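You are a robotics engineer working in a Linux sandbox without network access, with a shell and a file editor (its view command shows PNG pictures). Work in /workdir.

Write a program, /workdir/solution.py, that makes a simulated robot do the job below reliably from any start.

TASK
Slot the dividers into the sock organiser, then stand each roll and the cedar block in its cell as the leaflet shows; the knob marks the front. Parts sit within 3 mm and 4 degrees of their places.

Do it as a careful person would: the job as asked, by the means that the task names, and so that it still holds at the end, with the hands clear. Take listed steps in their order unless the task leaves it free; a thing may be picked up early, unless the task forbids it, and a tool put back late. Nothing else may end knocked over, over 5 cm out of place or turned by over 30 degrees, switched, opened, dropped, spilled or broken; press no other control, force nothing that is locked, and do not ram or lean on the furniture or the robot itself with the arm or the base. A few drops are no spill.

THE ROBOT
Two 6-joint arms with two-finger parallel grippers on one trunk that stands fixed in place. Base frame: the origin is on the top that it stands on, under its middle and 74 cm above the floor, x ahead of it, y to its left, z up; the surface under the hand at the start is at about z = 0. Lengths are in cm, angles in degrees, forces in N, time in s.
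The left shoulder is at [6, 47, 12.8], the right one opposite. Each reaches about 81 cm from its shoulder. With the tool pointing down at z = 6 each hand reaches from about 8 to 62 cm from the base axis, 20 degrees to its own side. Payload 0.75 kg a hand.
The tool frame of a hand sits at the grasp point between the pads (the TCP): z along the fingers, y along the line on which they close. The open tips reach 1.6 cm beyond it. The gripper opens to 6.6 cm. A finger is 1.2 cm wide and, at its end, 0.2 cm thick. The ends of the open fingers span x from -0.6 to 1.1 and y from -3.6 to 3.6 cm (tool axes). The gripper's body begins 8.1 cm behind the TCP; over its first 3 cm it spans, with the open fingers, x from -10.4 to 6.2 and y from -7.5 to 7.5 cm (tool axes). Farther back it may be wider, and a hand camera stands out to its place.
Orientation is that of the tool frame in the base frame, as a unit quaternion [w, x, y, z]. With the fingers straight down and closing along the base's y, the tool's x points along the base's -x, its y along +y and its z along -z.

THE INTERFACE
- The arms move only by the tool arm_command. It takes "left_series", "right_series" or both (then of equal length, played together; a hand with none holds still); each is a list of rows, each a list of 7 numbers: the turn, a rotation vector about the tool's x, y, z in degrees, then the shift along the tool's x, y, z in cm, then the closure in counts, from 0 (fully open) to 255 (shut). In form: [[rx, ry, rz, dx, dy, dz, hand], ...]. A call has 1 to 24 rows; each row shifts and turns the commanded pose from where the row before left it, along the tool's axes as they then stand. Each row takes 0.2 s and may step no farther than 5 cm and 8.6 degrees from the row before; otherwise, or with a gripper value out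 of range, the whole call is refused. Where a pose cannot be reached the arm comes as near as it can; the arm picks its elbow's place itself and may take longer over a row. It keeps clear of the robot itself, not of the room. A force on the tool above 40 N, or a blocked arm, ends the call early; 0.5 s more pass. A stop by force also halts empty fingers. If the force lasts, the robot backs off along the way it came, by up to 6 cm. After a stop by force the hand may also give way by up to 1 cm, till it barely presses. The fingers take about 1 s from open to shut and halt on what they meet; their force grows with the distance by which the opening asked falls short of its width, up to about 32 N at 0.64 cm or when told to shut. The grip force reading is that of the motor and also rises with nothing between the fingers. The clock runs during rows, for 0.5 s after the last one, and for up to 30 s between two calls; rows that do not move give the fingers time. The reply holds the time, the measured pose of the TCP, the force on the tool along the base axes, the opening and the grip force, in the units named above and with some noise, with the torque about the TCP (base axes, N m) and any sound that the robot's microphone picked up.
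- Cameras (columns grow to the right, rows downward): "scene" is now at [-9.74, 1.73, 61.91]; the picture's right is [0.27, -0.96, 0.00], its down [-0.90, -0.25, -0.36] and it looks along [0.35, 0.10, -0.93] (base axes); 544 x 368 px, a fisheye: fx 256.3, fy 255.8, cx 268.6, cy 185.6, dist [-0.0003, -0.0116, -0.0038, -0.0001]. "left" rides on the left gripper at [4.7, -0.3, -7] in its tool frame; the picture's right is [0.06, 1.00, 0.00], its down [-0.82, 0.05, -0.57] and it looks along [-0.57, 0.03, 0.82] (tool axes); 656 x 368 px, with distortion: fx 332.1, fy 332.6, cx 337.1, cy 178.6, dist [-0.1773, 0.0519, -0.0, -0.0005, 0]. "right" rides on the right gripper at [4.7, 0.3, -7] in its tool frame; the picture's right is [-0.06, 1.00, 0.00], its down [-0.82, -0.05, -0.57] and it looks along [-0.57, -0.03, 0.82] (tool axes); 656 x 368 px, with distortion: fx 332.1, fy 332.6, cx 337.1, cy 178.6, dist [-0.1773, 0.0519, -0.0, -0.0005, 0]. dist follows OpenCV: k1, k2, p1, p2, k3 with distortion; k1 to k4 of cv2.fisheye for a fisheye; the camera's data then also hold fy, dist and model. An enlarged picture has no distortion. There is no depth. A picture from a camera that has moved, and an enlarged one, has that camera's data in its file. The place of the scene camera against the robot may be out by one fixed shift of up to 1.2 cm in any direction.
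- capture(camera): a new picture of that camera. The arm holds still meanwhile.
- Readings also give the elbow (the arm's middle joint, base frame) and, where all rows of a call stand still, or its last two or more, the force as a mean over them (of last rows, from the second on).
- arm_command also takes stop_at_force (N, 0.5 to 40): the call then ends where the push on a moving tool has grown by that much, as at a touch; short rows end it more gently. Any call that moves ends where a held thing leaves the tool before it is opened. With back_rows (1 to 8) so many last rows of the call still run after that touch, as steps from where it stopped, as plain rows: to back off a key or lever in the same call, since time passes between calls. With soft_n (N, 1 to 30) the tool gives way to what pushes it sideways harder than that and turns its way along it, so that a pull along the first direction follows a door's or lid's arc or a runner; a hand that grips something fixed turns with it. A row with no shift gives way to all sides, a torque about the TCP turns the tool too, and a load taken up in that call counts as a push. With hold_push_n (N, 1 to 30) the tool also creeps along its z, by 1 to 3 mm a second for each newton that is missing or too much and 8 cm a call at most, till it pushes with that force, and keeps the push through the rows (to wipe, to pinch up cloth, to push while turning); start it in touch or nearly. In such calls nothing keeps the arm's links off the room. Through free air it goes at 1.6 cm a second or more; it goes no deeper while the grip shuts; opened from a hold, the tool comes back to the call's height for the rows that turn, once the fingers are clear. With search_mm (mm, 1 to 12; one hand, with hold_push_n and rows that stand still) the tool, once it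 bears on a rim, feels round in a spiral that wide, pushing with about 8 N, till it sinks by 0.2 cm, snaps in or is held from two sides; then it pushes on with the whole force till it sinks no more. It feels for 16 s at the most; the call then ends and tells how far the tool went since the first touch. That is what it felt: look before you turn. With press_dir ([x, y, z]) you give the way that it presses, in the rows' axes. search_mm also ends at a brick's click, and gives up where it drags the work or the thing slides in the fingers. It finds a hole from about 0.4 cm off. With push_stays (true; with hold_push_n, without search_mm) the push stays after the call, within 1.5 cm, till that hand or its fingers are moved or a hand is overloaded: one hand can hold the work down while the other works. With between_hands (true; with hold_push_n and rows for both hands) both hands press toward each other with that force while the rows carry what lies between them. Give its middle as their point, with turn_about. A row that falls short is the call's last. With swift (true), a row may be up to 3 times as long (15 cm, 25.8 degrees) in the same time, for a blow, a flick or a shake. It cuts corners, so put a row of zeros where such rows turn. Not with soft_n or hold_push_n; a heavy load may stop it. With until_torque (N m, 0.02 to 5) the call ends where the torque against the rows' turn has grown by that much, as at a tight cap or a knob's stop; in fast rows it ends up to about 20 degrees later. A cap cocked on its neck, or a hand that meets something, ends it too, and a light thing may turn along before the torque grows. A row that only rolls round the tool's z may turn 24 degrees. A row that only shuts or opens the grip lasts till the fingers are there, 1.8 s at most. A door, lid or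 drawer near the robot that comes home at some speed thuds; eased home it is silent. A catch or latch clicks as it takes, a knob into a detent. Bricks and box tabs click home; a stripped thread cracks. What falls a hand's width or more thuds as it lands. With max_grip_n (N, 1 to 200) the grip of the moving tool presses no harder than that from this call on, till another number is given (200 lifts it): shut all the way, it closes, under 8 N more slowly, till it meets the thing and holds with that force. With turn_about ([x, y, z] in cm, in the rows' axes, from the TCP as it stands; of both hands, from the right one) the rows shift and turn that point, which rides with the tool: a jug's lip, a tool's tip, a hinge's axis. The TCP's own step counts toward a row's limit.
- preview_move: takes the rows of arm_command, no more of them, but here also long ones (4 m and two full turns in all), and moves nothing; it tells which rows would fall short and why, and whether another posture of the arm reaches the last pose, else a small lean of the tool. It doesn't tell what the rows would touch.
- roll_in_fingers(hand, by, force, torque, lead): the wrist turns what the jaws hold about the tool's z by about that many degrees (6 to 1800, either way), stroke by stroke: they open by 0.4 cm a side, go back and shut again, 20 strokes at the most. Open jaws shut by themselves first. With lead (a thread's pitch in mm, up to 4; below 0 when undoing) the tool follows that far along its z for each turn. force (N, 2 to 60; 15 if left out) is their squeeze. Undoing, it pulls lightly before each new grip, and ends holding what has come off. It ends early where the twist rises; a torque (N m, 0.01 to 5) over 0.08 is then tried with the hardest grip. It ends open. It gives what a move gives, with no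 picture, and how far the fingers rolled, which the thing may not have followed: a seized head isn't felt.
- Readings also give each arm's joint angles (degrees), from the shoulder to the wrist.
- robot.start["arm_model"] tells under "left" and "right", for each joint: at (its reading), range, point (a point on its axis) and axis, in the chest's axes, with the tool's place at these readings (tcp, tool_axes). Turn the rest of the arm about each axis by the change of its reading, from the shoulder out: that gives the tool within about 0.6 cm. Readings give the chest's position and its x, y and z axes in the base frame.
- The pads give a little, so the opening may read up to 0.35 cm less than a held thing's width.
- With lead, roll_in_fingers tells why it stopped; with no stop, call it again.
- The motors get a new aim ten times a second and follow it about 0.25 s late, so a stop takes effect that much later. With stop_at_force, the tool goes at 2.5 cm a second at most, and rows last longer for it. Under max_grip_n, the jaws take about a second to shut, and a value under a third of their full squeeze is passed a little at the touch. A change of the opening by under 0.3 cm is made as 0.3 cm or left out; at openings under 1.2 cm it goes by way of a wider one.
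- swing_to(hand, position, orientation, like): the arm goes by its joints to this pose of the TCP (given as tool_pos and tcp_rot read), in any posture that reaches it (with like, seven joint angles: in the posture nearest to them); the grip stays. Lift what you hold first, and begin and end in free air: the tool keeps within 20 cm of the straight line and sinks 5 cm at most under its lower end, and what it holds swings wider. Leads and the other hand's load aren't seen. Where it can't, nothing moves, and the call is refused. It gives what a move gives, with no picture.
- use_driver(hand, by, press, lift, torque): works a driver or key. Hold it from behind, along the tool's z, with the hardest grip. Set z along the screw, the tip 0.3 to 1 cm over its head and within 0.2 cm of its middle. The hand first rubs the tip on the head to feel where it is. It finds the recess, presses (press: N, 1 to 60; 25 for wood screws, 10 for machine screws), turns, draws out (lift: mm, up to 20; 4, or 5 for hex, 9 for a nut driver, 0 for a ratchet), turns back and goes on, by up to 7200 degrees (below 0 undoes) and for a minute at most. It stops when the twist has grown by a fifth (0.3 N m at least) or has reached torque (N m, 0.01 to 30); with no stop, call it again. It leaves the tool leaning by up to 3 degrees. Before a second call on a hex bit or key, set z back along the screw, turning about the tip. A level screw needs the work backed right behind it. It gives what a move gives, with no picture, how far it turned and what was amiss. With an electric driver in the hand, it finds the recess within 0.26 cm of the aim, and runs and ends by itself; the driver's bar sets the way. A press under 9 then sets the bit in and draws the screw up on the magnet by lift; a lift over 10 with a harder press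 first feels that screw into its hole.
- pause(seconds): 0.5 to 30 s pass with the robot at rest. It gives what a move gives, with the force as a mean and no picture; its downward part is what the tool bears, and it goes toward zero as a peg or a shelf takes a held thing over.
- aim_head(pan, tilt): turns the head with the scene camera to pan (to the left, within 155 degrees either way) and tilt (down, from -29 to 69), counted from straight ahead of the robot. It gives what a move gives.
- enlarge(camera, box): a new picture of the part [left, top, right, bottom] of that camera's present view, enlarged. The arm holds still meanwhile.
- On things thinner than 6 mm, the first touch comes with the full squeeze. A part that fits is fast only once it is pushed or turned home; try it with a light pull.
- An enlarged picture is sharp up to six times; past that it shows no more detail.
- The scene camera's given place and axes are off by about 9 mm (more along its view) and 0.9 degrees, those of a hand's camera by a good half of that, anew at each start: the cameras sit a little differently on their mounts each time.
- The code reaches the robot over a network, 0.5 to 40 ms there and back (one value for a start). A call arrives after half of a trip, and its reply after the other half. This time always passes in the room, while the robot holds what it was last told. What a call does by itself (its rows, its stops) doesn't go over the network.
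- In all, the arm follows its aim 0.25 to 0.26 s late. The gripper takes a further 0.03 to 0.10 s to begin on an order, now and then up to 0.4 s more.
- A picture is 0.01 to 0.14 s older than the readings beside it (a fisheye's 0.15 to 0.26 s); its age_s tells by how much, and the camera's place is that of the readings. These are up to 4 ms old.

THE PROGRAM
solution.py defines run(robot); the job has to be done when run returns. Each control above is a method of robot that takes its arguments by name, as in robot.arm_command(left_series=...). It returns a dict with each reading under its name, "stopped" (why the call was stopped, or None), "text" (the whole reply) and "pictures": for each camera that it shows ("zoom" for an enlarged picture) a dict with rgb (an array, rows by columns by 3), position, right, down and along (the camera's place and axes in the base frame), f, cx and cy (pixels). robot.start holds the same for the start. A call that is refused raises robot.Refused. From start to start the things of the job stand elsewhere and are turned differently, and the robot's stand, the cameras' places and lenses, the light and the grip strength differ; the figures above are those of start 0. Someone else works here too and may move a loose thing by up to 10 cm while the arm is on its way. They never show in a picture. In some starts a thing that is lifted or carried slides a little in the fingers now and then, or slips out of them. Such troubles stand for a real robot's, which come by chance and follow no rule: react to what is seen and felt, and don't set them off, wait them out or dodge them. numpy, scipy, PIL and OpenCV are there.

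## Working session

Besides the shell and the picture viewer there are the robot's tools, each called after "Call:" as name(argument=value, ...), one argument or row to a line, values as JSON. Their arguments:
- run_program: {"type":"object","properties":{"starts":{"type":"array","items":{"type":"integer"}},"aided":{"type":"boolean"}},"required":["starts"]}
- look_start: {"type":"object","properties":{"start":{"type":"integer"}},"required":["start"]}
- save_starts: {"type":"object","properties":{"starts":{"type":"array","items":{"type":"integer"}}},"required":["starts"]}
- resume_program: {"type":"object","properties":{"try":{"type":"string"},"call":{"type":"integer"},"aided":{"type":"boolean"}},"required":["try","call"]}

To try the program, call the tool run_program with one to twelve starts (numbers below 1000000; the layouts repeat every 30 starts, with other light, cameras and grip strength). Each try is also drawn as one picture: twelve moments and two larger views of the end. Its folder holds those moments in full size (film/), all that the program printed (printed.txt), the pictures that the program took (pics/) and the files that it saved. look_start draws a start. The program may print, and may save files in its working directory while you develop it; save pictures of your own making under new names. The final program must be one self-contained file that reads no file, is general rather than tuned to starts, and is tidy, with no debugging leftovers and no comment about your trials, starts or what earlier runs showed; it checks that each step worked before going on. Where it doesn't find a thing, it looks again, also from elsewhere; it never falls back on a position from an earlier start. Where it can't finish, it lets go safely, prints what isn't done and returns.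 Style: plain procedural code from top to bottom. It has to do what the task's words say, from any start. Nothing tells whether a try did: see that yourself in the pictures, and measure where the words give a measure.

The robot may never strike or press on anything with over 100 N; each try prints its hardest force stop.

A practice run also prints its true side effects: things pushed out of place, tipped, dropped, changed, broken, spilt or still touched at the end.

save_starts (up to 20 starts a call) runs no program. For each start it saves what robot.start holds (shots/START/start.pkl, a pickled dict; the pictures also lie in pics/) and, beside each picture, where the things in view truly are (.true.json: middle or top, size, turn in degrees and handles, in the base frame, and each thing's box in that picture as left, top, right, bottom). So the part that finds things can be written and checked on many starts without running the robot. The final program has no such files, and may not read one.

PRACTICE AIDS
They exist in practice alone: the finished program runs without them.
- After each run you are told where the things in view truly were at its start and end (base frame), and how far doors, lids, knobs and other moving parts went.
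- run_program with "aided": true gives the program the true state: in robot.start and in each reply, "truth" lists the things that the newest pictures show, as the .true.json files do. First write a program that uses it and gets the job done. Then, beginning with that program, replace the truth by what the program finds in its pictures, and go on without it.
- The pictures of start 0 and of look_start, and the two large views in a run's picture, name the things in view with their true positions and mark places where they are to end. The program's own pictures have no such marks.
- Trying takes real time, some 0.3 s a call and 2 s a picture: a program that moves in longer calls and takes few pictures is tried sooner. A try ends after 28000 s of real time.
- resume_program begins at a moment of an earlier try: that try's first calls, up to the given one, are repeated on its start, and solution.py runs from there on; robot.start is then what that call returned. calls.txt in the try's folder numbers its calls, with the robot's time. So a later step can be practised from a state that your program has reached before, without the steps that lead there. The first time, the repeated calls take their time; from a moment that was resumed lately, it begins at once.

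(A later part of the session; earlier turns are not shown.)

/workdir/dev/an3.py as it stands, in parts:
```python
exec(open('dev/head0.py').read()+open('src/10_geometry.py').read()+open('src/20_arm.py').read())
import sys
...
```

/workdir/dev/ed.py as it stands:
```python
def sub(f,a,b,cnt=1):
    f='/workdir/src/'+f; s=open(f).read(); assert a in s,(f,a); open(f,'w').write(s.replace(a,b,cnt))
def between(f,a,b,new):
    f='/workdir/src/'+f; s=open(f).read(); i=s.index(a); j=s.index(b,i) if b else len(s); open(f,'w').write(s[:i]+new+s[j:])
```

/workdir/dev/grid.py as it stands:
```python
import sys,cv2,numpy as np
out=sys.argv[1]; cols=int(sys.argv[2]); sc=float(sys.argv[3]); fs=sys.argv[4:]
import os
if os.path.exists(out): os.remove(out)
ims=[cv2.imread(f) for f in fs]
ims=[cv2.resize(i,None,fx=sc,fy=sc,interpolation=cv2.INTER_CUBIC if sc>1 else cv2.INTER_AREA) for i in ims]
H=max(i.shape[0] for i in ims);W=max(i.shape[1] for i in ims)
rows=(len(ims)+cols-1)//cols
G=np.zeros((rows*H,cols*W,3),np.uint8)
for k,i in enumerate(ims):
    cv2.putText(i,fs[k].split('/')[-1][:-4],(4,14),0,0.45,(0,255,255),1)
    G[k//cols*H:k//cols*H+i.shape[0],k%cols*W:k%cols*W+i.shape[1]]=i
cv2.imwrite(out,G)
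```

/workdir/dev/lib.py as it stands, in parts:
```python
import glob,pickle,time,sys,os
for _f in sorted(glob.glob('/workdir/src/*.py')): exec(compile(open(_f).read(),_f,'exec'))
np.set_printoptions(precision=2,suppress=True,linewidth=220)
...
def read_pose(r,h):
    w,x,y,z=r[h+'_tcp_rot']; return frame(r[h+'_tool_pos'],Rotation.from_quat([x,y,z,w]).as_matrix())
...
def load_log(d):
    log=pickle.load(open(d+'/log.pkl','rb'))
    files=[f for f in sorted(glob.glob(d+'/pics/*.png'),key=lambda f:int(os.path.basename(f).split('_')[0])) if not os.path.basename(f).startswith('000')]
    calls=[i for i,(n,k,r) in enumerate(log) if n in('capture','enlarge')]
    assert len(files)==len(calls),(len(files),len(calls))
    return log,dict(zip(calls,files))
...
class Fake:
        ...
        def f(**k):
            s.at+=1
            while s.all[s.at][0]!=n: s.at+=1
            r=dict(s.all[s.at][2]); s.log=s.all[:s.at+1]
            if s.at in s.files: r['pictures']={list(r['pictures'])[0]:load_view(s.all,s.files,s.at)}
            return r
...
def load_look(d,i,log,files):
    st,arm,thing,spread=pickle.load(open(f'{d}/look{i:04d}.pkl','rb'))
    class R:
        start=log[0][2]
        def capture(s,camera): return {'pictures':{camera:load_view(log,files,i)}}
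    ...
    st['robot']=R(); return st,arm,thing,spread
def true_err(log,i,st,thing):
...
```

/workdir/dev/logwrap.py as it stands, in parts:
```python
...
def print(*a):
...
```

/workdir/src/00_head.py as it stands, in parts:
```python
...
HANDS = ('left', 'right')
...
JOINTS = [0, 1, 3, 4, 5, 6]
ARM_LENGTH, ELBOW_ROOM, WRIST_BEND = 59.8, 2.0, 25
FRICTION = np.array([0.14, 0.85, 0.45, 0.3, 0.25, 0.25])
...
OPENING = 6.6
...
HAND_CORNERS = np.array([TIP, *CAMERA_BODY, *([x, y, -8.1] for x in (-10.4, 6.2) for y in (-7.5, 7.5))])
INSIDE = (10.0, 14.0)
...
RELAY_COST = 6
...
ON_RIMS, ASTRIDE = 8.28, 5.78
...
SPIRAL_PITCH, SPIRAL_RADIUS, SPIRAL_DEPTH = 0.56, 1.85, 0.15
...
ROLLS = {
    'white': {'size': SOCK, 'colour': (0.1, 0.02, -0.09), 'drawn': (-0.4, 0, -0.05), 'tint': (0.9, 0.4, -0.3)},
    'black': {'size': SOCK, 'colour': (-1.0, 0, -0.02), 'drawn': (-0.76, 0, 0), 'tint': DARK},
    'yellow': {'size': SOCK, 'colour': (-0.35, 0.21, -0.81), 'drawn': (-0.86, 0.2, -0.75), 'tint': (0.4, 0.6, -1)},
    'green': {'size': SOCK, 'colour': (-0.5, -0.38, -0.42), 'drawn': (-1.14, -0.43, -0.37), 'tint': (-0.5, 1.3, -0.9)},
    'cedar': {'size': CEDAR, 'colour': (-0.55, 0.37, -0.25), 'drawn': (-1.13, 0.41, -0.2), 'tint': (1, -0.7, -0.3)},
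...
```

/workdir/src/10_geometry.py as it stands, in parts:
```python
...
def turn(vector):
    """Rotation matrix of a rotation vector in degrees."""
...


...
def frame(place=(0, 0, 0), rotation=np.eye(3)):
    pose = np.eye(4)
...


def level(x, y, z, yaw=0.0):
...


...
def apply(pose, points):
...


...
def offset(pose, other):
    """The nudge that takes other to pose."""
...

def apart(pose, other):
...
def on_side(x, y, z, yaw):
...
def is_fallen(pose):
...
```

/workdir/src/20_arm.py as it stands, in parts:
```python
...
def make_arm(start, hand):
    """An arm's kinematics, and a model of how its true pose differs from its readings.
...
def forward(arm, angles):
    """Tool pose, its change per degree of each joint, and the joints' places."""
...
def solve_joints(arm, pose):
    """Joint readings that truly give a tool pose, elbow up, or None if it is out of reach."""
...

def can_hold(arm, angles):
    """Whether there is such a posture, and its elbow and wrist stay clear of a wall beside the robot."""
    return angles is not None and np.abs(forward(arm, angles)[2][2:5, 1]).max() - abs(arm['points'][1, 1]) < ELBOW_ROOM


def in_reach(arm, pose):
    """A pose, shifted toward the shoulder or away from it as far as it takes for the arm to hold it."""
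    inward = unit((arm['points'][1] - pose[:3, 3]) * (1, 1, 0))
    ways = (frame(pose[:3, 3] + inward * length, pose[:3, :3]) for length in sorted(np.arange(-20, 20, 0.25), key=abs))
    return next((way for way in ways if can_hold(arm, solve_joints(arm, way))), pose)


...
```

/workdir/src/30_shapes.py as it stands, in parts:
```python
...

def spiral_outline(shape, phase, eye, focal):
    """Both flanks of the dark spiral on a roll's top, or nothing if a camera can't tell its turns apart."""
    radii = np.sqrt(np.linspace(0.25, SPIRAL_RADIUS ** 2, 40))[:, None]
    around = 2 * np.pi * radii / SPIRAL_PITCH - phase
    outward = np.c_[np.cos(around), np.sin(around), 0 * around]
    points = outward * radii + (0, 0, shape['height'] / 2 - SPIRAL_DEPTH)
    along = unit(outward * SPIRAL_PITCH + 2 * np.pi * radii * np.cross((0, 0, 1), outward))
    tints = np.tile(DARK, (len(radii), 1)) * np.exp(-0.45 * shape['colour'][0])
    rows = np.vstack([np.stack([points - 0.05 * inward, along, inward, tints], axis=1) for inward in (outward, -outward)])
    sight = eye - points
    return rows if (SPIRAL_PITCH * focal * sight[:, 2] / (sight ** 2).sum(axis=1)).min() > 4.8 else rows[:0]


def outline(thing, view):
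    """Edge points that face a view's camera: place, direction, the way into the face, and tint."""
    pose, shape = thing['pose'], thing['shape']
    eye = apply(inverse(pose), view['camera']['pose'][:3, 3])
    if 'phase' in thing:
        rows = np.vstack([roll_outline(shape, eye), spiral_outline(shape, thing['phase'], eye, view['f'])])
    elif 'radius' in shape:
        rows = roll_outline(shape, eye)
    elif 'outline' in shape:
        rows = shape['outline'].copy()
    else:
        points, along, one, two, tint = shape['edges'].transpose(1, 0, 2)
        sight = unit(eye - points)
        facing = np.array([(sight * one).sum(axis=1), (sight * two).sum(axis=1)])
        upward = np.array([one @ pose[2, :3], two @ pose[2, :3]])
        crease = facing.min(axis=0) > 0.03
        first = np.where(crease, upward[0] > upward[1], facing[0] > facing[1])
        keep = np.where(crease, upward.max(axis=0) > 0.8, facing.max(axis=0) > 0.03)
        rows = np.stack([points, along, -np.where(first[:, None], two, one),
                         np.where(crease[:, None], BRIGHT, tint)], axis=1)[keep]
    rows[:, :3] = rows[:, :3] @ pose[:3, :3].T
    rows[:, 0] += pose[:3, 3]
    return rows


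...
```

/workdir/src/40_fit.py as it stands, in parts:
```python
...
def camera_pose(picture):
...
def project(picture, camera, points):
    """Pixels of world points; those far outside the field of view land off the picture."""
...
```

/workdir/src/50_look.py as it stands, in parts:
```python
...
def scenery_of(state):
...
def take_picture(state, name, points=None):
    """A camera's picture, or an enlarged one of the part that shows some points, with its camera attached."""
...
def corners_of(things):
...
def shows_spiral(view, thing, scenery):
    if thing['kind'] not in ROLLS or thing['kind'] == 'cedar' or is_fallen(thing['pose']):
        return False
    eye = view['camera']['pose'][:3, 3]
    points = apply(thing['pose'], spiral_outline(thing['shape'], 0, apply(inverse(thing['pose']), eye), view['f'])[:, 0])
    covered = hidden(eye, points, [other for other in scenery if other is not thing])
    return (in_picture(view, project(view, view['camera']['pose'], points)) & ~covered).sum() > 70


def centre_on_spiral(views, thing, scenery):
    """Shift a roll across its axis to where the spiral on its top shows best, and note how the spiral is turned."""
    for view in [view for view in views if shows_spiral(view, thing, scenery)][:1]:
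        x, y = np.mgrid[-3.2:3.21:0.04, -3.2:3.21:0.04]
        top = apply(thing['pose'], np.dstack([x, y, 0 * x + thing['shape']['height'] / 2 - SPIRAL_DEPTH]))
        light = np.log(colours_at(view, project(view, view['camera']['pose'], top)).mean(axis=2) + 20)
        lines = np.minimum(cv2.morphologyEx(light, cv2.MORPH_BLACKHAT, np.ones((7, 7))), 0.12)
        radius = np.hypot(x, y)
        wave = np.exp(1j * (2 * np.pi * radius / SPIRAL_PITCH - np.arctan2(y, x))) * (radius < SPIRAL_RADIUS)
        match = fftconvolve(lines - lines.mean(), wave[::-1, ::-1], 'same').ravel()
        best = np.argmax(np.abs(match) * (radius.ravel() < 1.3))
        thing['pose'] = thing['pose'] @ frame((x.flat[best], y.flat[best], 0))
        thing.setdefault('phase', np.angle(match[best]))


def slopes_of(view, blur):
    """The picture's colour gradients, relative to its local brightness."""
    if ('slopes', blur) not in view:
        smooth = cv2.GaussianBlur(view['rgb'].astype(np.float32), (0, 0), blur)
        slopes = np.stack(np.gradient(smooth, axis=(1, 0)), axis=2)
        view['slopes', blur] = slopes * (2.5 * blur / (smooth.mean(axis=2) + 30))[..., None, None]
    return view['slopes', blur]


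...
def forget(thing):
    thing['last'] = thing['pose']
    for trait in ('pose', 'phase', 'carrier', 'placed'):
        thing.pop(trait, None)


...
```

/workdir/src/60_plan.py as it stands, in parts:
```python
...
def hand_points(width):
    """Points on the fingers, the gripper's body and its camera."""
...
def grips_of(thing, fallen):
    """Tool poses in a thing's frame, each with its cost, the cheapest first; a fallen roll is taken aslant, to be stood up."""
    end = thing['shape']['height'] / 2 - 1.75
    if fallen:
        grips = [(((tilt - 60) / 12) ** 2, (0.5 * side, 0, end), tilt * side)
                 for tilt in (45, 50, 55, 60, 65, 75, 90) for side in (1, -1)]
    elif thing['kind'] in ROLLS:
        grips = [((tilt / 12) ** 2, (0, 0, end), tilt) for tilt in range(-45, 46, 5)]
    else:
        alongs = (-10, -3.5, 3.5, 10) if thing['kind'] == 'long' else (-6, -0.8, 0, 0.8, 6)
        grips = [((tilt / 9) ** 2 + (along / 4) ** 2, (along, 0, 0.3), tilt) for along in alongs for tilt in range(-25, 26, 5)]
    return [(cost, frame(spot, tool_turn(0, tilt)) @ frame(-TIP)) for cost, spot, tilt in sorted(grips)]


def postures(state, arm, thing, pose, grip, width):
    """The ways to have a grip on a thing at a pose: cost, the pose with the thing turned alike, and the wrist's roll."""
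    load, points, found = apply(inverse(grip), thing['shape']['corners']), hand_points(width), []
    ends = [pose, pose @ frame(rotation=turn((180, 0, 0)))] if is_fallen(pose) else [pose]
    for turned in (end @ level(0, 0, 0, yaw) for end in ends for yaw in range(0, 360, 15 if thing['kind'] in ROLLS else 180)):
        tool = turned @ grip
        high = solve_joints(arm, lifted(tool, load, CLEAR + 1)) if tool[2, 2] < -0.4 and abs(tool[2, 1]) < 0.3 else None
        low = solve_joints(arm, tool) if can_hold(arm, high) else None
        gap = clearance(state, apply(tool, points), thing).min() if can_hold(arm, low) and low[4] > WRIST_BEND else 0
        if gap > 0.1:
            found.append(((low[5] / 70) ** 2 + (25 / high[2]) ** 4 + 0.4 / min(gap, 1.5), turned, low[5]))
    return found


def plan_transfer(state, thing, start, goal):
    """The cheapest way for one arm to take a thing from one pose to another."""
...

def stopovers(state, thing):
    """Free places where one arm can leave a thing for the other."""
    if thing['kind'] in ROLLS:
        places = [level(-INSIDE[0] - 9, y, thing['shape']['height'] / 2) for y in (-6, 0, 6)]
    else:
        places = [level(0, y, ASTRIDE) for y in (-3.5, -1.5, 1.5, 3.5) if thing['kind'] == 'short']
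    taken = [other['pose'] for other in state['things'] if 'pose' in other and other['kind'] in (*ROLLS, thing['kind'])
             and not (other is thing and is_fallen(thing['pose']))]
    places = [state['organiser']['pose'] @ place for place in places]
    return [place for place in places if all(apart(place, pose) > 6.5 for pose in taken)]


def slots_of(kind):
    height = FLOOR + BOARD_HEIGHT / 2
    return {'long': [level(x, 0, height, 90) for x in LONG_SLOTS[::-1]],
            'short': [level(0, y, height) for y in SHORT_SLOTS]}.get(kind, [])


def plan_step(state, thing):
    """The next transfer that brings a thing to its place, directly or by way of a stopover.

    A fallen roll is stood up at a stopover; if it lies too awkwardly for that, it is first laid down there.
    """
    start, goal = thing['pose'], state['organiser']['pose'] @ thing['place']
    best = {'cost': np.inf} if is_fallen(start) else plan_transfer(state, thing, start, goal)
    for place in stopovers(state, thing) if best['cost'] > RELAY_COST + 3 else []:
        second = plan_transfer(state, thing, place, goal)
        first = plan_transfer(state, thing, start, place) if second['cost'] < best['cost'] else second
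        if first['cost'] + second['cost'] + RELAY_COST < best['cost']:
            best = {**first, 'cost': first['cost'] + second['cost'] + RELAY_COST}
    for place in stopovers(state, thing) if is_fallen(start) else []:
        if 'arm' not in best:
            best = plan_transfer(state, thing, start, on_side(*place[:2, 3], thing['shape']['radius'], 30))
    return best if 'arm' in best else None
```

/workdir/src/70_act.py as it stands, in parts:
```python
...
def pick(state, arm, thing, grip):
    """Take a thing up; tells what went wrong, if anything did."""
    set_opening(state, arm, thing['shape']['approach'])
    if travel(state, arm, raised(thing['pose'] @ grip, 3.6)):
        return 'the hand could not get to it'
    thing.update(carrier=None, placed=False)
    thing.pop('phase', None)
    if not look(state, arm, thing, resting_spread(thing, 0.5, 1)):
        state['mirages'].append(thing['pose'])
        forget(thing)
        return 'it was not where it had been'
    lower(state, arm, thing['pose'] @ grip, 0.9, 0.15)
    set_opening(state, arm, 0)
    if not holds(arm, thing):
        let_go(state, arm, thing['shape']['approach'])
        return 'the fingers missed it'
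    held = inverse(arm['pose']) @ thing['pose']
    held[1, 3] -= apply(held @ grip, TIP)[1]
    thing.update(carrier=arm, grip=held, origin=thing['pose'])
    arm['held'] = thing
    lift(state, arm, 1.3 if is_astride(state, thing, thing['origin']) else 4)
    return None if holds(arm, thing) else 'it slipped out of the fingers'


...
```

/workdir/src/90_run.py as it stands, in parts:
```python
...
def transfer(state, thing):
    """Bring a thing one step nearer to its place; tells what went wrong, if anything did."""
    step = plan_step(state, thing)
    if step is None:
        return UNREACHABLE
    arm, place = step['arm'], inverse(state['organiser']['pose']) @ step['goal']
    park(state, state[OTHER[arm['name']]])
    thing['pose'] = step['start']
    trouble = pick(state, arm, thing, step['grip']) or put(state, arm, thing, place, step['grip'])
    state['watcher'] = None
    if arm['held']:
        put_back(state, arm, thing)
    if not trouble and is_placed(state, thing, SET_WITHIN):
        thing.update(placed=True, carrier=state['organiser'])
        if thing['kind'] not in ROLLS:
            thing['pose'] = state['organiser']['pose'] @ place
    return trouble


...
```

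```bash
cd /workdir && d=runs/039_start0; grep "STOP 342" $d/out.txt; grep -v "fit@\|rate" $d/out.txt | awk '/===== 329/{f=1} /RESULT 346/{f=0} /===== 488/{f=1} /RESULT 565/{f=0} f' | cut -c1-150; python3 - <<'EOF'
exec(open('dev/lib.py').read())
d='runs/039_start0/'
log=pickle.load(open(d+'log.pkl','rb'))
for i in range(336,345):
    n,k,r=log[i]
    if n=='arm_command': print(i,len(k['right_series']),r['right_tool_pos'],np.round(r['right_joint angles']),r['right_ft_force'],r['right_gripper_width'])
fs=sorted(glob.glob(d+'fit05[0-2]*')); print([f[-10:-4] for f in fs]); print([f[-10:-4] for f in sorted(glob.glob(d+'fit03[34]*'))])
EOF
```

```text
STOP 342 stopped in row 1 (right hand): the force on the tool passed its limit at 40 N (the readings are from after the stop) (hand on the robot's body); the commanded pose is now the measured one
===== 329 red r c1.0 al0.0 ti0 yaw91>76 [13. -4.]>[39. -8.]
look 335 red est [-18.9   -5.91   3.79] lean 0.3 err [ 0.08 -0.01 -0.01] tilt 180 sup 0.79 
  lowered 342 [ -0.39  -0.7    7.68   0.38 -60.12  55.27] [  2.5 -35.4   9.8]
STOP 342 stopped in row 1 (right hand): the force on the tool passed its limit at 40 N (the readings are from after the stop) (hand on the robot's bod
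PUT_BACK 344
===== 488 cedar r c1.6 al0.0 ti0 yaw61>16 [13. -4.]>[25. -2.]
look 494 cedar est [-18.98  -5.9    3.52] lean 0.2 err [0.1  0.   0.02] tilt 180 sup 0.83 
  lowered 503 [ 0.01  0.09 -0.06 -0.25  0.07 -0.01] [0.6 2.1 3.8]
look 508 cedar est [-5.21 -4.73 12.25] lean 3.6 err [0.06 0.07 0.05] tilt 176 sup 0.73 slid [ 0.04 -0.04 -0.09]
  lowered 519 [ 0.02  0.13 -0.26  0.13  0.1  -0.1 ] [1.2 4.2 3.7]
look 521 cedar est [-6.69 -3.38  5.18] lean 0.2 err [-0.02  0.02 -0.02] tilt 180 sup 0.67 slid [0.01 0.   0.01]
  lowered 523 [-0.    0.01  0.05  0.03 -0.08 -0.13] [-0.6 -1.1  3. ]
look 527 cedar est [-6.38 -3.47  4.3 ] lean 0.1 err [-0.01  0.03 -0.  ] tilt 180 sup 0.81 
RESULT 527 None False cedar est [-6.38 -3.47  4.3 ] lean 0.1 err [-0.01  0.03 -0.  ] tilt 180
===== 527 cedar r c2.4 al0.0 ti0 yaw31>16 [26. -2.]>[25. -2.]
look 531 cedar est [-6.36 -3.49  4.3 ] lean 0.1 err [ 0.02  0.01 -0.  ] tilt 180 sup 0.84 
  lowered 540 [ 0.05  0.03 -0.13  0.01 -0.12  0.01] [1.7 2.5 4.9]
look 545 cedar est [-5.04 -4.59 12.36] lean 2.6 err [0.03 0.01 0.06] tilt 177 sup 0.79 slid [ 0.05 -0.03 -0.09]
  lowered 556 [ 0.08 -0.   -0.1  -0.26  0.02 -0.19] [0.7 0.9 3. ]
look 558 cedar est [-6.6  -3.53  5.35] lean 0.2 err [-0.03 -0.03 -0.05] tilt 180 sup 0.66 slid [0.01 0.01 0.03]
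  lowered 561 [ 0.03  0.    0.01  0.18 -0.07 -0.01] [1.6 2.2 3.7]
look 565 cedar est [-6.35 -3.5   4.3 ] lean 0.1 err [ 0.02  0.   -0.  ] tilt 180 sup 0.83 
336 2 [14.09, -5.55, 14.51] [101.   6.   0. 116. -65.  59.  -6.] [2.9, -37.4, 9.5] 6.6
337 2 [14.1, -5.53, 14.52] [101.   6.   0. 116. -65.  59.  -6.] [3.5, -36.5, 9.8] 6.6
338 2 [14.1, -5.52, 14.53] [101.   6.   0. 116. -65.  59.  -7.] [3.2, -35.9, 8.7] 6.6
339 2 [14.11, -5.51, 14.53] [101.   6.   0. 116. -65.  59.  -7.] [3.9, -35.7, 9.9] 6.6
340 2 [14.11, -5.5, 14.54] [101.   6.   0. 116. -65.  59.  -7.] [3.9, -35.8, 9.8] 6.6
341 2 [14.11, -5.5, 14.54] [101.   6.   0. 116. -65.  59.  -7.] [2.5, -35.4, 9.8] 6.6
342 1 [14.24, -5.57, 14.76] [100.   6.   0. 116. -65.  60.  -9.] [2.3, -9.0, 5.9] 4.5
343 6 [14.02, -5.55, 18.59] [100.   2.   0. 112. -61.  62. -15.] [0.0, 0.8, -8.9] 0.0
344 1 [14.1, -5.55, 18.74] [100.   2.   0. 112. -61.  63. -15.] [-0.4, 4.2, -4.1] 5.76
['0508_0', '0508_1', '0521_0', '0521_1', '0527_0', '0527_1']
['0335_0', '0335_1']
```

```bash
cd /workdir && cat > dev/sync.py <<'EOF'
exec(open('dev/lib.py').read())
for d in sys.argv[1:]:
    log=pickle.load(open(d+'/log.pkl','rb')); print('##',d)
    cmd={h:read_pose(log[0][2],h) for h in HANDS}; was={h:0 for h in HANDS}
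    for i,(n,k,r) in enumerate(log):
        if n!='arm_command': continue
        for h in HANDS:
            for row in k.get(h+'_series',[]): cmd[h]=cmd[h]@frame(row[3:6],turn(row[:3]))
            if h+'_series' not in k: continue
            if r['stopped']: cmd[h]=read_pose(r,h)
            o=offset(read_pose(r,h),cmd[h]); bad=np.linalg.norm(o[:3])>2.2 or np.linalg.norm(o[3:])>4
            extra=[l for l in r['text'].split('\n') if 'short' in l or 'near' in l or 'clear' in l or 'reach' in l]
            if (bad and was[h]<2) or extra and not 'divider' in extra[0]:
                print(i,h[0],o.round(1),np.round(r[h+'_joint angles'])[JOINTS],r[h+'_ft_force'],[e[:160] for e in extra if 'divider' not in e])
            was[h]=was[h]+1 if bad else 0
EOF
python3 dev/sync.py runs/039_start0 runs/039_start22 runs/039_start5 | cut -c1-260 | head -50; python3 - <<'EOF'
exec(open('dev/lib.py').read())
s=pickle.load(open('shots/0/start.pkl','rb')); p=s['pictures']['scene']; C=camera_pose(p)
for z in (0,20):
  g=np.mgrid[-20:15:0.25,-10:10:0.25,z:z+1].reshape(3,-1).T; u=project(p,C,g)
  for px in ((287,250),(268,250),(306,252),(288,232)) if z==0 else (): print(px,g[np.argmin(np.linalg.norm(u-px,axis=1))])
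EOF
```

```text
## runs/039_start0
331 r [  0.4  -1.6   2.9  -1.1 -61.9  53.3] [101.   6. 117. -66.  61.  -5.] [5.1, -29.4, 4.5] ["right hand out of reach, approached as far as the arm can: row 7 (row 7: the arm would meet the robot's body; short by 0.7 cm and 5.0 degrees)"]
332 r [  0.5  -0.9   4.   -0.3 -62.   54.3] [101.   6. 116. -67.  60.  -5.] [-0.5, -33.2, 11.8] []
335 r [  0.7  -2.3   3.1  -0.7 -64.5  53.3] [101.   6. 116. -65.  59.  -6.] [2.5, -37.2, 9.4] ["right hand out of reach, approached as far as the arm can: row 2 (row 2: the arm would meet the robot's body; short by 0.8 cm and 2.0 degrees)"]
336 r [  0.7  -3.6   2.3  -1.2 -68.1  52.3] [101.   6. 116. -65.  59.  -6.] [2.9, -37.4, 9.5] ["right hand out of reach, approached as far as the arm can: row 1 (row 1: the arm would meet the robot's body; short by 1.5 cm and 3.0 degrees)"]
337 r [  0.6  -4.8   1.6  -1.9 -71.4  50.9] [101.   6. 116. -65.  59.  -6.] [3.5, -36.5, 9.8] ["right hand out of reach, approached as far as the arm can: row 1 (row 1: the arm would meet the robot's body; short by 1.5 cm and 3.0 degrees)"]
338 r [  0.6  -6.    0.7  -2.6 -74.7  49.6] [101.   6. 116. -65.  59.  -7.] [3.2, -35.9, 8.7] ["right hand out of reach, approached as far as the arm can: row 1 (row 1: the arm would meet the robot's body; short by 1.5 cm and 3.0 degrees)"]
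339 r [  0.5  -7.2  -0.2  -3.4 -78.   48. ] [101.   6. 116. -65.  59.  -7.] [3.9, -35.7, 9.9] ["right hand out of reach, approached as far as the arm can: row 1 (row 1: the arm would meet the robot's body; short by 1.5 cm and 3.0 degrees)"]
340 r [  0.3  -8.3  -1.2  -4.5 -81.3  46.3] [101.   6. 116. -65.  59.  -7.] [3.9, -35.8, 9.8] ["right hand out of reach, approached as far as the arm can: row 1 (row 1: the arm would meet the robot's body; short by 1.5 cm and 3.0 degrees)"]
341 r [  0.1  -9.4  -2.2  -5.5 -84.4  44.4] [101.   6. 116. -65.  59.  -7.] [2.5, -35.4, 9.8] ["right hand out of reach, approached as far as the arm can: row 1 (row 1: the arm would meet the robot's body; short by 1.6 cm and 3.0 degrees)"]
381 r [-0.3 -0.2 -2.2 -0.   2.4 -0.6] [ 47.  32.  64.   4.  84. -24.] [0.3, 1.7, -7.6] []
455 r [ 0.4  0.7  0.6  3.   0.2 -2.8] [ 95.  20. 106. -36.  61.  88.] [1.2, 2.1, 5.7] []
456 r [ 0.7  0.7  0.5  3.7  0.2 -3.5] [ 95.  20. 106. -36.  61.  88.] [1.2, 5.1, 6.2] []
457 r [ 0.9  0.8  0.5  4.4 -0.  -4.4] [ 95.  20. 106. -36.  61.  88.] [3.0, -0.8, 5.4] ["right hand out of reach, approached as far as the arm can: row 1 (row 1: the arm would meet the robot's body; short by 0.3 cm and 1.0 degrees)"]
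461 r [ 2.   0.9  0.4  7.  -0.8 -7.6] [ 95.  20. 106. -36.  61.  88.] [1.3, -1.0, 6.0] ["right hand out of reach, approached as far as the arm can: row 1 (row 1: the arm would meet the robot's body; short by 0.3 cm and 1.0 degrees)"]
## runs/039_start22
460 l [ 0.   0.3 -2.2  2.2 -0.2 -0.2] [84. 46. 54.  5. 46. 19.] [0.9, -1.2, -8.4] []
## runs/039_start5
(287, 250) [-1.5 -0.5  0. ]
(268, 250) [-2.75  3.75  0.  ]
(306, 252) [-0.75 -5.25  0.  ]
(288, 232) [3.   0.25 0.  ]
```

```bash
cd /workdir && cat > dev/mast.py <<'EOF'
exec(open('dev/lib.py').read())
P=hand_points(OPENING)
def figs(arm,a):
    pose,_,j=forward(arm,a); n=lambda p:np.hypot(p[...,0],p[...,1])
    return np.array([n(j[4]),n(apply(pose,(-2,0,-10))),n(apply(pose,(0,0,-10))),n(apply(pose,P)).min(),n(apply(pose,HAND_CORNERS)).min()])
for run in ('027','031','039'):
  for d in sorted(glob.glob('runs/'+run+'_*')):
    log=pickle.load(open(d+'/log.pkl','rb')); arms={h:make_arm(log[0][2],h) for h in HANDS}; lo=np.full(5,99.); bad=[]
    for i,(n,k,r) in enumerate(log):
        if n!='arm_command': continue
        h='left' if 'left_series' in k else 'right'; f=figs(arms[h],np.array(r[h+'_joint angles'])[JOINTS])
        if 'would meet' in r['text'] or 'out of reach' in r['text']: bad.append((i,f))
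        else: lo=np.minimum(lo,f)
    if bad or lo[0]<15: print(d,lo,[(i,f.round(1).tolist()) for i,f in bad[::4]])
EOF
python3 dev/mast.py | cut -c1-250
```

```text
runs/027_start30 [14.49 14.17 14.12  5.01  5.01] []
runs/027_start31 [11.67 13.78 12.73  3.78  3.78] []
runs/027_start36 [13.55 14.   13.83  5.47  5.47] []
runs/027_start40 [13.51 13.66 13.66  4.7   4.7 ] []
runs/031_start100 [13.28 13.58 13.47  4.77  4.77] []
runs/031_start50 [11.92 13.3  13.22  4.64  4.64] []
runs/039_start0 [5.98 9.72 9.65 0.76 0.76] [(331, [13.4, 9.9, 11.8, 2.3, 4.6]), (338, [13.1, 9.7, 11.6, 2.2, 4.7]), (457, [7.3, 10.6, 9.9, 2.7, 2.7])]
runs/039_start22 [5.86 8.08 9.29 3.77 4.13] []
runs/039_start5 [ 6.19 11.94 11.05  3.9   4.06] []
```

```bash
cd /workdir && ls shots | wc -l; python3 - <<'EOF'
import json,glob,collections,numpy as np
g=collections.defaultdict(list)
for f in glob.glob('shots/*/pics/*scene*.true.json'):
    t=json.load(open(f))
    for x in (t if isinstance(t,list) else t.get('things',t)):
        if 'centre' in x: g[x['name']].append(x['centre'][:2])
for k,v in g.items(): v=np.array(v); print(k,len(v),v.min(0),v.max(0))
EOF
python3 dev/grid.py view/a.png 6 0.42 $(for s in $(seq 100 123); do ls runs/0{29,33}_start$s/film/01_*.png 2>/dev/null; done)
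```

```text
30
sock organiser 30 [31.2 -8. ] [36.7  2.6]
long divider 60 [33.8 25. ] [45. 35.]
short divider 90 [21.8 25. ] [37. 35.]
sock roll 180 [ 21.9 -47.2] [ 43.7 -20.8]
rolled tie 60 [ 22.  -30.8] [ 36.1 -20.4]
cedar block 30 [ 30.1 -39. ] [ 35.5 -29. ]
sock tray 26 [ 30.1 -34. ] [ 35.5 -29. ]
socket bar switch 2 [48.9 24.8] [53.9 29.8]
divider tray 1 [35. 25.] [35. 25.]
organiser leaflet 1 [ 55.8 -12.5] [ 55.8 -12.5]
```

View /workdir/view/a.png

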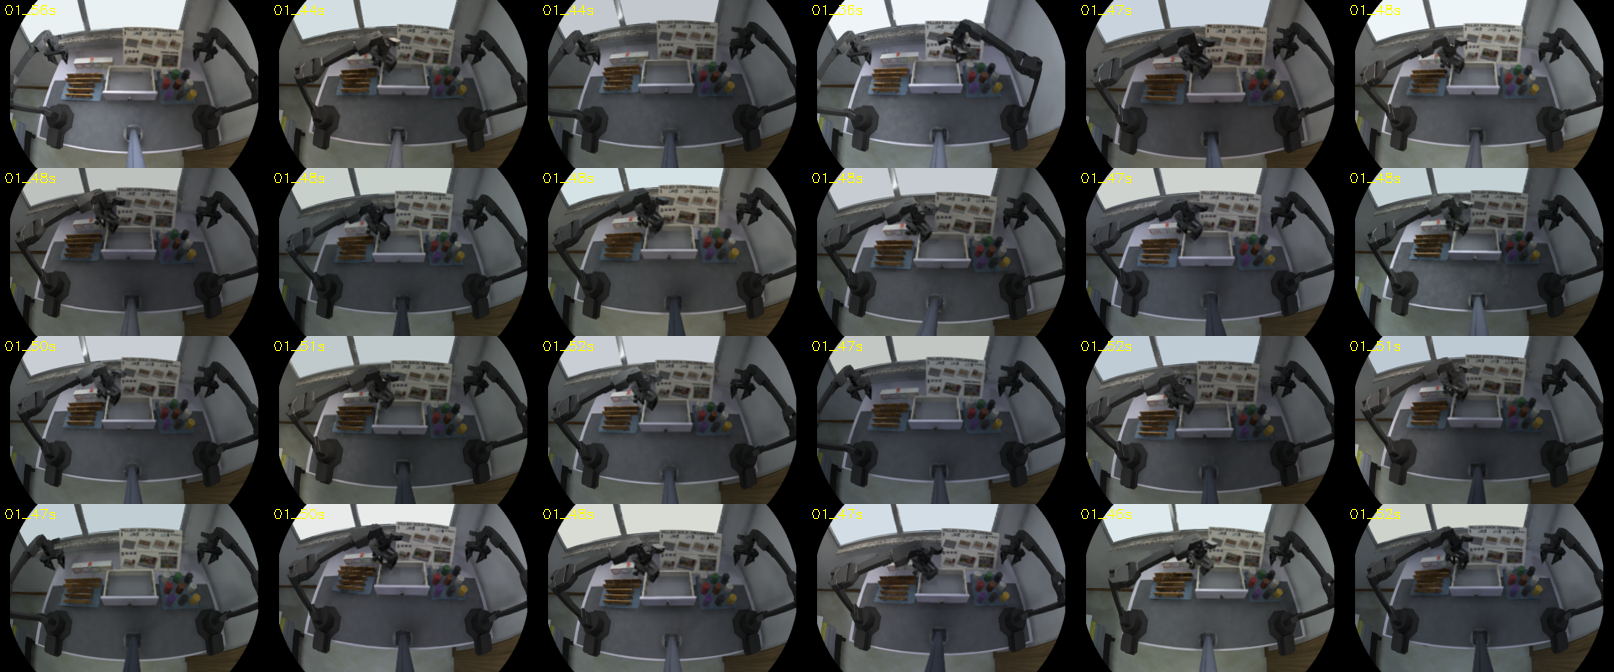

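```bash
cd /workdir && python3 - <<'EOF'
exec(open('dev/ed.py').read())
between('20_arm.py','def can_hold(','def in_reach(','''def can_hold(arm, angles):
    """Whether there is such a posture, and it stays clear of the head's mast and of a wall beside the robot."""
    if angles is None:
        return False
    pose, _, joints = forward(arm, angles)
    mast = min(np.hypot(*point[:2]) for point in (joints[4], apply(pose, (-2, 0, -10))))
    return mast > MAST_ROOM and np.abs(joints[2:5, 1]).max() - abs(joints[1, 1]) < ELBOW_ROOM


''')
sub('00_head.py',"ARM_LENGTH, ELBOW_ROOM, WRIST_BEND = 59.8, 2.0, 25","ARM_LENGTH, ELBOW_ROOM, MAST_ROOM, WRIST_BEND = 59.8, 2.0, 11.5, 25")
EOF
cat > dev/feas2.py <<'EOF'
exec(open('dev/lib.py').read())
for d in sys.argv[1:]:
    i=sorted(int(f[-8:-4]) for f in glob.glob(d+'/look*.pkl'))[0]
    st,arm,thing,sp=pickle.load(open(f'{d}/look{i:04d}.pkl','rb'))
    t=[t for t in st['things'] if t['kind']=='yellow'][0]; print(st['organiser']['pose'][:3,3],st['right']['points'][:2])
    for y in (-24,-18,-12,-6,0,6,12):
        place=st['organiser']['pose']@level(-19,y,3.6); s=''
        for c,g in sorted(grips_of(t,True),key=lambda g:np.arctan2(g[1][0,2],-g[1][2,2])):
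            tilt=np.degrees(np.arctan2(g[0,2],-g[2,2]))
            if abs(tilt)>70: continue
            ps=[(c,solve_joints(st['right'],p@g)) for c,p,_ in postures(st,st['right'],t,place,g,5.9)]
            ps=[p for p in ps if abs(p[1][3])<95]
            s+=f' {tilt:3.0f}:'+('%d/%4.0f,%3.0f,%4.0f'%(len(ps),*min(ps,key=lambda p:p[0])[1][3:]) if ps else ' '*15)
        print(f'{y:3d}',s)
EOF
python3 dev/feas2.py runs/039_start0 runs/039_start5
```

```text
[31.95  2.04  0.  ] [[  5.99 -47.01   8.01]
 [  5.99 -47.01  12.81]]
-24  -65:                -60:3/ -36, 90, -24 -55:4/ -13,103, -12 -50:7/ -12, 99, -12 -45:7/ -11, 95, -13  45:6/ -38, 74, 143  50:5/ -48, 70, 143  55:4/ -50, 73, 148  60:3/ -52, 77, 152  65:3/ -45, 87, 156
-18  -65:                -60:3/ -45, 85, -32 -55:3/ -43, 82, -34 -50:4/ -40, 79, -37 -45:4/ -38, 76, -40  45:3/ -53, 58, 129  50:3/ -58, 62, 136  55:3/ -62, 65, 141  60:3/ -54, 77, 147  65:4/ -47, 89, 150
-12  -65:                -60:2/ -79, 58, -36 -55:3/ -92, 42, -40 -50:2/ -57, 61, -49 -45:3/ -52, 59, -55  45:5/ -71, 35, 115  50:3/ -82, 38, 128  55:3/ -62, 65, 136  60:2/ -66, 68, 141  65:2/ -69, 72, 145
 -6  -65:                -60:                -55:1/ -89, 41, -47 -50:3/ -79, 37, -58 -45:3/ -67, 35, -70  45:4/ -67, 35, 109  50:3/ -78, 37, 121  55:2/ -72, 54, 130  60:1/ -78, 57, 136  65:1/ -83, 61, 142
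  0  -65:                -60:                -55:                -50:1/  47, 97,  62 -45:1/  43, 94,  63  45:2/  72, 26, -88  50:1/  47, 97,-118  55:                 60:                 65:               
  6  -65:                -60:                -55:                -50:                -45:                 45:1/  61, 26, -74  50:                 55:                 60:                 65:               
 12  -65:                -60:                -55:                -50:                -45:                 45:1/  49, 29, -60  50:                 55:                 60:                 65:               
[37.09  3.65  0.  ] [[  6.   -47.02   8.01]
 [  6.   -47.02  12.81]]
-24  -65:                -60:3/ -49, 87, -33 -55:4/ -25,104, -22 -50:7/ -24,100, -22 -45:8/ -23, 96, -23  45:8/ -57, 62, 128  50:7/ -61, 65, 134  55:4/ -64, 68, 140  60:3/ -67, 72, 145  65:3/ -59, 83, 148
-18  -65:                -60:2/ -80, 64, -38 -55:2/ -64, 70, -44 -50:3/ -60, 67, -49 -45:4/ -22,103, -24  45:4/ -64, 53, 120  50:2/ -70, 56, 127  55:2/ -75, 60, 134  60:2/ -67, 73, 139  65:2/ -70, 76, 143
-12  -65:                -60:2/ -94, 54, -41 -55:2/ -88, 49, -49 -50:2/ -69, 58, -57 -45:3/ -63, 55, -63  45:6/ -81, 29, 106  50:2/ -80, 45, 120  55:2/ -73, 60, 128  60:2/ -78, 64, 134  65:1/ -82, 68, 139
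 -6  -65:                -60:1/ -91, 53, -49 -55:1/ -84, 49, -56 -50:4/ -91, 33, -63 -45:4/  33, 95,  50  45:4/ -74, 30,  98  50:3/ -89, 32, 113  55:1/ -83, 49, 122  60:1/ -90, 52, 130  65:               
  0  -65:                -60:                -55:                -50:                -45:                 45:1/  59, 30, -91  50:                 55:                 60:                 65:               
  6  -65:                -60:                -55:                -50:                -45:                 45:1/  50, 31, -78  50:                 55:                 60:                 65:               
 12  -65:                -60:                -55:                -50:                -45:                 45:1/  39, 35, -65  50:                 55:                 60:                 65:               
```

```bash
cd /workdir && python3 - <<'EOF'
exec(open('dev/ed.py').read())
sub('60_plan.py',"""        grips = [(((tilt - 60) / 12) ** 2, (0.5 * side, 0, end), tilt * side)
                 for tilt in (45, 50, 55, 60, 65, 75, 90) for side in (1, -1)]
""","""        tilts = (-90, -75, -55, -50, -45, 45, 50, 55, 60, 65, 75, 90)
        grips = [(((abs(tilt) - 60) / 12) ** 2, (0.5 * np.sign(tilt), 0, end), tilt) for tilt in tilts]
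""")
between('60_plan.py','def stopovers(','def slots_of(','''def stopovers(state, thing):
    """Free places where one arm can leave a thing for the other, or where there is room to stand a fallen roll up."""
    fallen = is_fallen(thing['pose'])
    if thing['kind'] in ROLLS:
        places = [level(-INSIDE[0] - 9, y, thing['shape']['height'] / 2) for y in ((-22, -15, 15, 22) if fallen else (-6, 0, 6))]
    else:
        places = [level(0, y, ASTRIDE) for y in (-3.5, -1.5, 1.5, 3.5) if thing['kind'] == 'short']
    taken = [other['pose'] for other in state['things']
             if 'pose' in other and other['kind'] in (*ROLLS, thing['kind']) and not (fallen and other is thing)]
    places = [state['organiser']['pose'] @ place for place in places]
    return [place for place in places if all(apart(place, pose) > 6.5 for pose in taken)]


''')
between('60_plan.py','def plan_step(',None,'''def plan_step(state, thing):
    """The next transfer that brings a thing to its place, directly or by way of a stopover."""
    goal = state['organiser']['pose'] @ thing['place']
    best = plan_transfer(state, thing, thing['pose'], goal)
    for place in stopovers(state, thing) if best['cost'] > RELAY_COST + 3 else []:
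        second = plan_transfer(state, thing, place, goal)
        first = plan_transfer(state, thing, thing['pose'], place) if second['cost'] < best['cost'] else second
        if first['cost'] + second['cost'] + RELAY_COST < best['cost']:
            best = {**first, 'cost': first['cost'] + second['cost'] + RELAY_COST}
    return best if 'arm' in best else None


def plan_rescue(state, thing):
    """The transfer that stands a fallen roll up at a stopover or, if it lies too awkwardly for that, lays it down there."""
    standing = stopovers(state, thing)
    for goals in (standing, [on_side(*place[:2, 3], thing['shape']['radius'], 90) for place in standing]):
        plans = [plan_transfer(state, thing, thing['pose'], goal) for goal in goals]
        if any('arm' in plan for plan in plans):
            return min(plans, key=lambda plan: plan['cost'])
    return None


''')
sub('60_plan.py',"if can_hold(arm, low) and low[4] > WRIST_BEND else 0","if can_hold(arm, low) and wrist_is_easy(low) else 0")
sub('60_plan.py','''def postures(''','''def wrist_is_easy(angles):
    """Whether the wrist is bent enough to steer well, and the forearm isn't rolled over."""
    return angles[4] > 25 and abs(angles[3]) < 90


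def postures(''')
sub('00_head.py',"ARM_LENGTH, ELBOW_ROOM, MAST_ROOM, WRIST_BEND = 59.8, 2.0, 11.5, 25","ARM_LENGTH, ELBOW_ROOM, MAST_ROOM = 59.8, 2.0, 11.5")
sub('90_run.py',"    step = plan_step(state, thing)\n","    step = (plan_rescue if is_fallen(thing['pose']) else plan_step)(state, thing)\n")
sub('30_shapes.py','''def spiral_outline(shape, phase, eye, focal):
    """Both flanks of the dark spiral on a roll's top, or nothing if a camera can't tell its turns apart."""
''','''def spiral_outline(shape, eye, focal, phase=0.0, sense=1):
    """Both flanks of the dark spiral on a roll's top, or nothing if a camera can't tell its turns apart."""
''')
sub('30_shapes.py',"around = 2 * np.pi * radii / SPIRAL_PITCH - phase","around = sense * (2 * np.pi * radii / SPIRAL_PITCH - phase)")
sub('30_shapes.py',"+ 2 * np.pi * radii * np.cross((0, 0, 1), outward))","+ 2 * np.pi * radii * np.cross((0, 0, sense), outward))")
sub('30_shapes.py',"if 'phase' in thing:","if 'spiral' in thing:")
sub('30_shapes.py',"spiral_outline(shape, thing['phase'], eye, view['f'])","spiral_outline(shape, eye, view['f'], *thing['spiral'])")
sub('50_look.py',"spiral_outline(thing['shape'], 0, apply(","spiral_outline(thing['shape'], apply(")
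between('50_look.py',"        wave = np.exp(","def slopes_of(",'''        matches = []
        for sense in (1, -1):
            wave = np.exp(1j * (2 * np.pi * radius / SPIRAL_PITCH - sense * np.arctan2(y, x))) * (radius < SPIRAL_RADIUS)
            match = fftconvolve(lines - lines.mean(), wave[::-1, ::-1], 'same') * (radius < 1.3)
            best = np.argmax(np.abs(match))
            matches.append((abs(match.flat[best]), best, (np.angle(match.flat[best]), sense)))
        _, best, spiral = max(matches)
        thing['pose'] = thing['pose'] @ frame((x.flat[best], y.flat[best], 0))
        thing.setdefault('spiral', spiral)


''')
sub('50_look.py','and note how the spiral is turned."""','and note how that is turned and wound."""')
sub('50_look.py',"('pose', 'phase', 'carrier'","('pose', 'spiral', 'carrier'")
sub('70_act.py',"thing.pop('phase', None)","thing.pop('spiral', None)")
EOF
grep -n "phase" src/*.py; sed -i "s/^wrap('plan_step',\(.*\))$/for _name in ('plan_step','plan_rescue'): wrap(_name,\1)/" dev/hooks.py; grep -n plan_rescue dev/hooks.py | cut -c1-120
cat > dev/chir.py <<'EOF'
src=''.join(open(f).read() for f in sorted(__import__('glob').glob('/workdir/src/*.py')))
exec(open('dev/lib.py').read())
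R=[]
exec(src[src.index('def centre_on_spiral'):src.index('def slopes_of')].replace("        _, best, spiral","        R.append(matches[1][0]/matches[0][0])\n        _, best, spiral"))
import collections
out=collections.defaultdict(list)
for d in sys.argv[1:]:
    log,files=load_log(d)
    for f in sorted(glob.glob(d+'/look*.pkl')):
        i=int(f[-8:-4]); st,arm,thing,sp=load_look(d,i,log,files)
        if thing['kind'] not in ROLLS or thing['kind']=='cedar': continue
        for name,k in ((arm['name'],'hand'),('scene','scene')):
            v=take_picture(st,name,None if k=='hand' else corners_of([thing])); R.clear(); t=dict(thing)
            centre_on_spiral([v],t,[o for o in scenery_of(st) if o is not thing])
            e,tilt,_=true_err(log,i,st,thing)
            if R and np.linalg.norm(e)<1.2: out[k,thing['kind'],tilt>90].append(R[0])
for k,v in sorted(out.items()): print(k,len(v),np.percentile(v,[0,5,50,95,100]))
EOF
python3 dev/chir.py runs/039_start22 runs/039_start0 runs/031_start4[2-6]
```

```text
src/30_shapes.py:119:def spiral_outline(shape, eye, focal, phase=0.0, sense=1):
src/30_shapes.py:122:    around = sense * (2 * np.pi * radii / SPIRAL_PITCH - phase)
40:for _name in ('plan_step','plan_rescue'): wrap(_name,lambda r,b,state,thing:print('=====',now(),thing['kind'],describ
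('hand', 'black', False) 73 [0.5  0.57 0.69 0.93 1.02]
('hand', 'green', False) 36 [0.5  0.51 0.53 0.59 0.61]
('hand', 'purple', False) 29 [0.5  0.51 0.52 0.57 0.59]
('hand', 'red', False) 26 [0.5  0.53 0.55 0.61 0.61]
('hand', 'red', True) 34 [1.6  1.61 1.82 1.91 1.92]
('hand', 'white', False) 81 [0.49 0.5  0.52 0.54 0.59]
('hand', 'white', True) 7 [1.93 1.93 1.98 2.01 2.02]
('hand', 'yellow', False) 34 [0.5  0.5  0.52 0.55 0.59]
('hand', 'yellow', True) 26 [1.78 1.81 1.93 2.   2.01]
('scene', 'black', False) 13 [0.59 0.6  0.68 1.06 1.19]
('scene', 'green', False) 8 [0.51 0.51 0.52 0.55 0.56]
('scene', 'purple', False) 2 [0.5  0.5  0.51 0.52 0.52]
('scene', 'red', True) 5 [1.85 1.85 1.87 1.99 2.  ]
('scene', 'white', False) 2 [0.59 0.59 0.6  0.61 0.61]
('scene', 'white', True) 2 [1.94 1.94 1.96 1.97 1.97]
('scene', 'yellow', False) 3 [0.51 0.51 0.52 0.53 0.53]
('scene', 'yellow', True) 6 [1.69 1.74 1.9  1.95 1.95]
```

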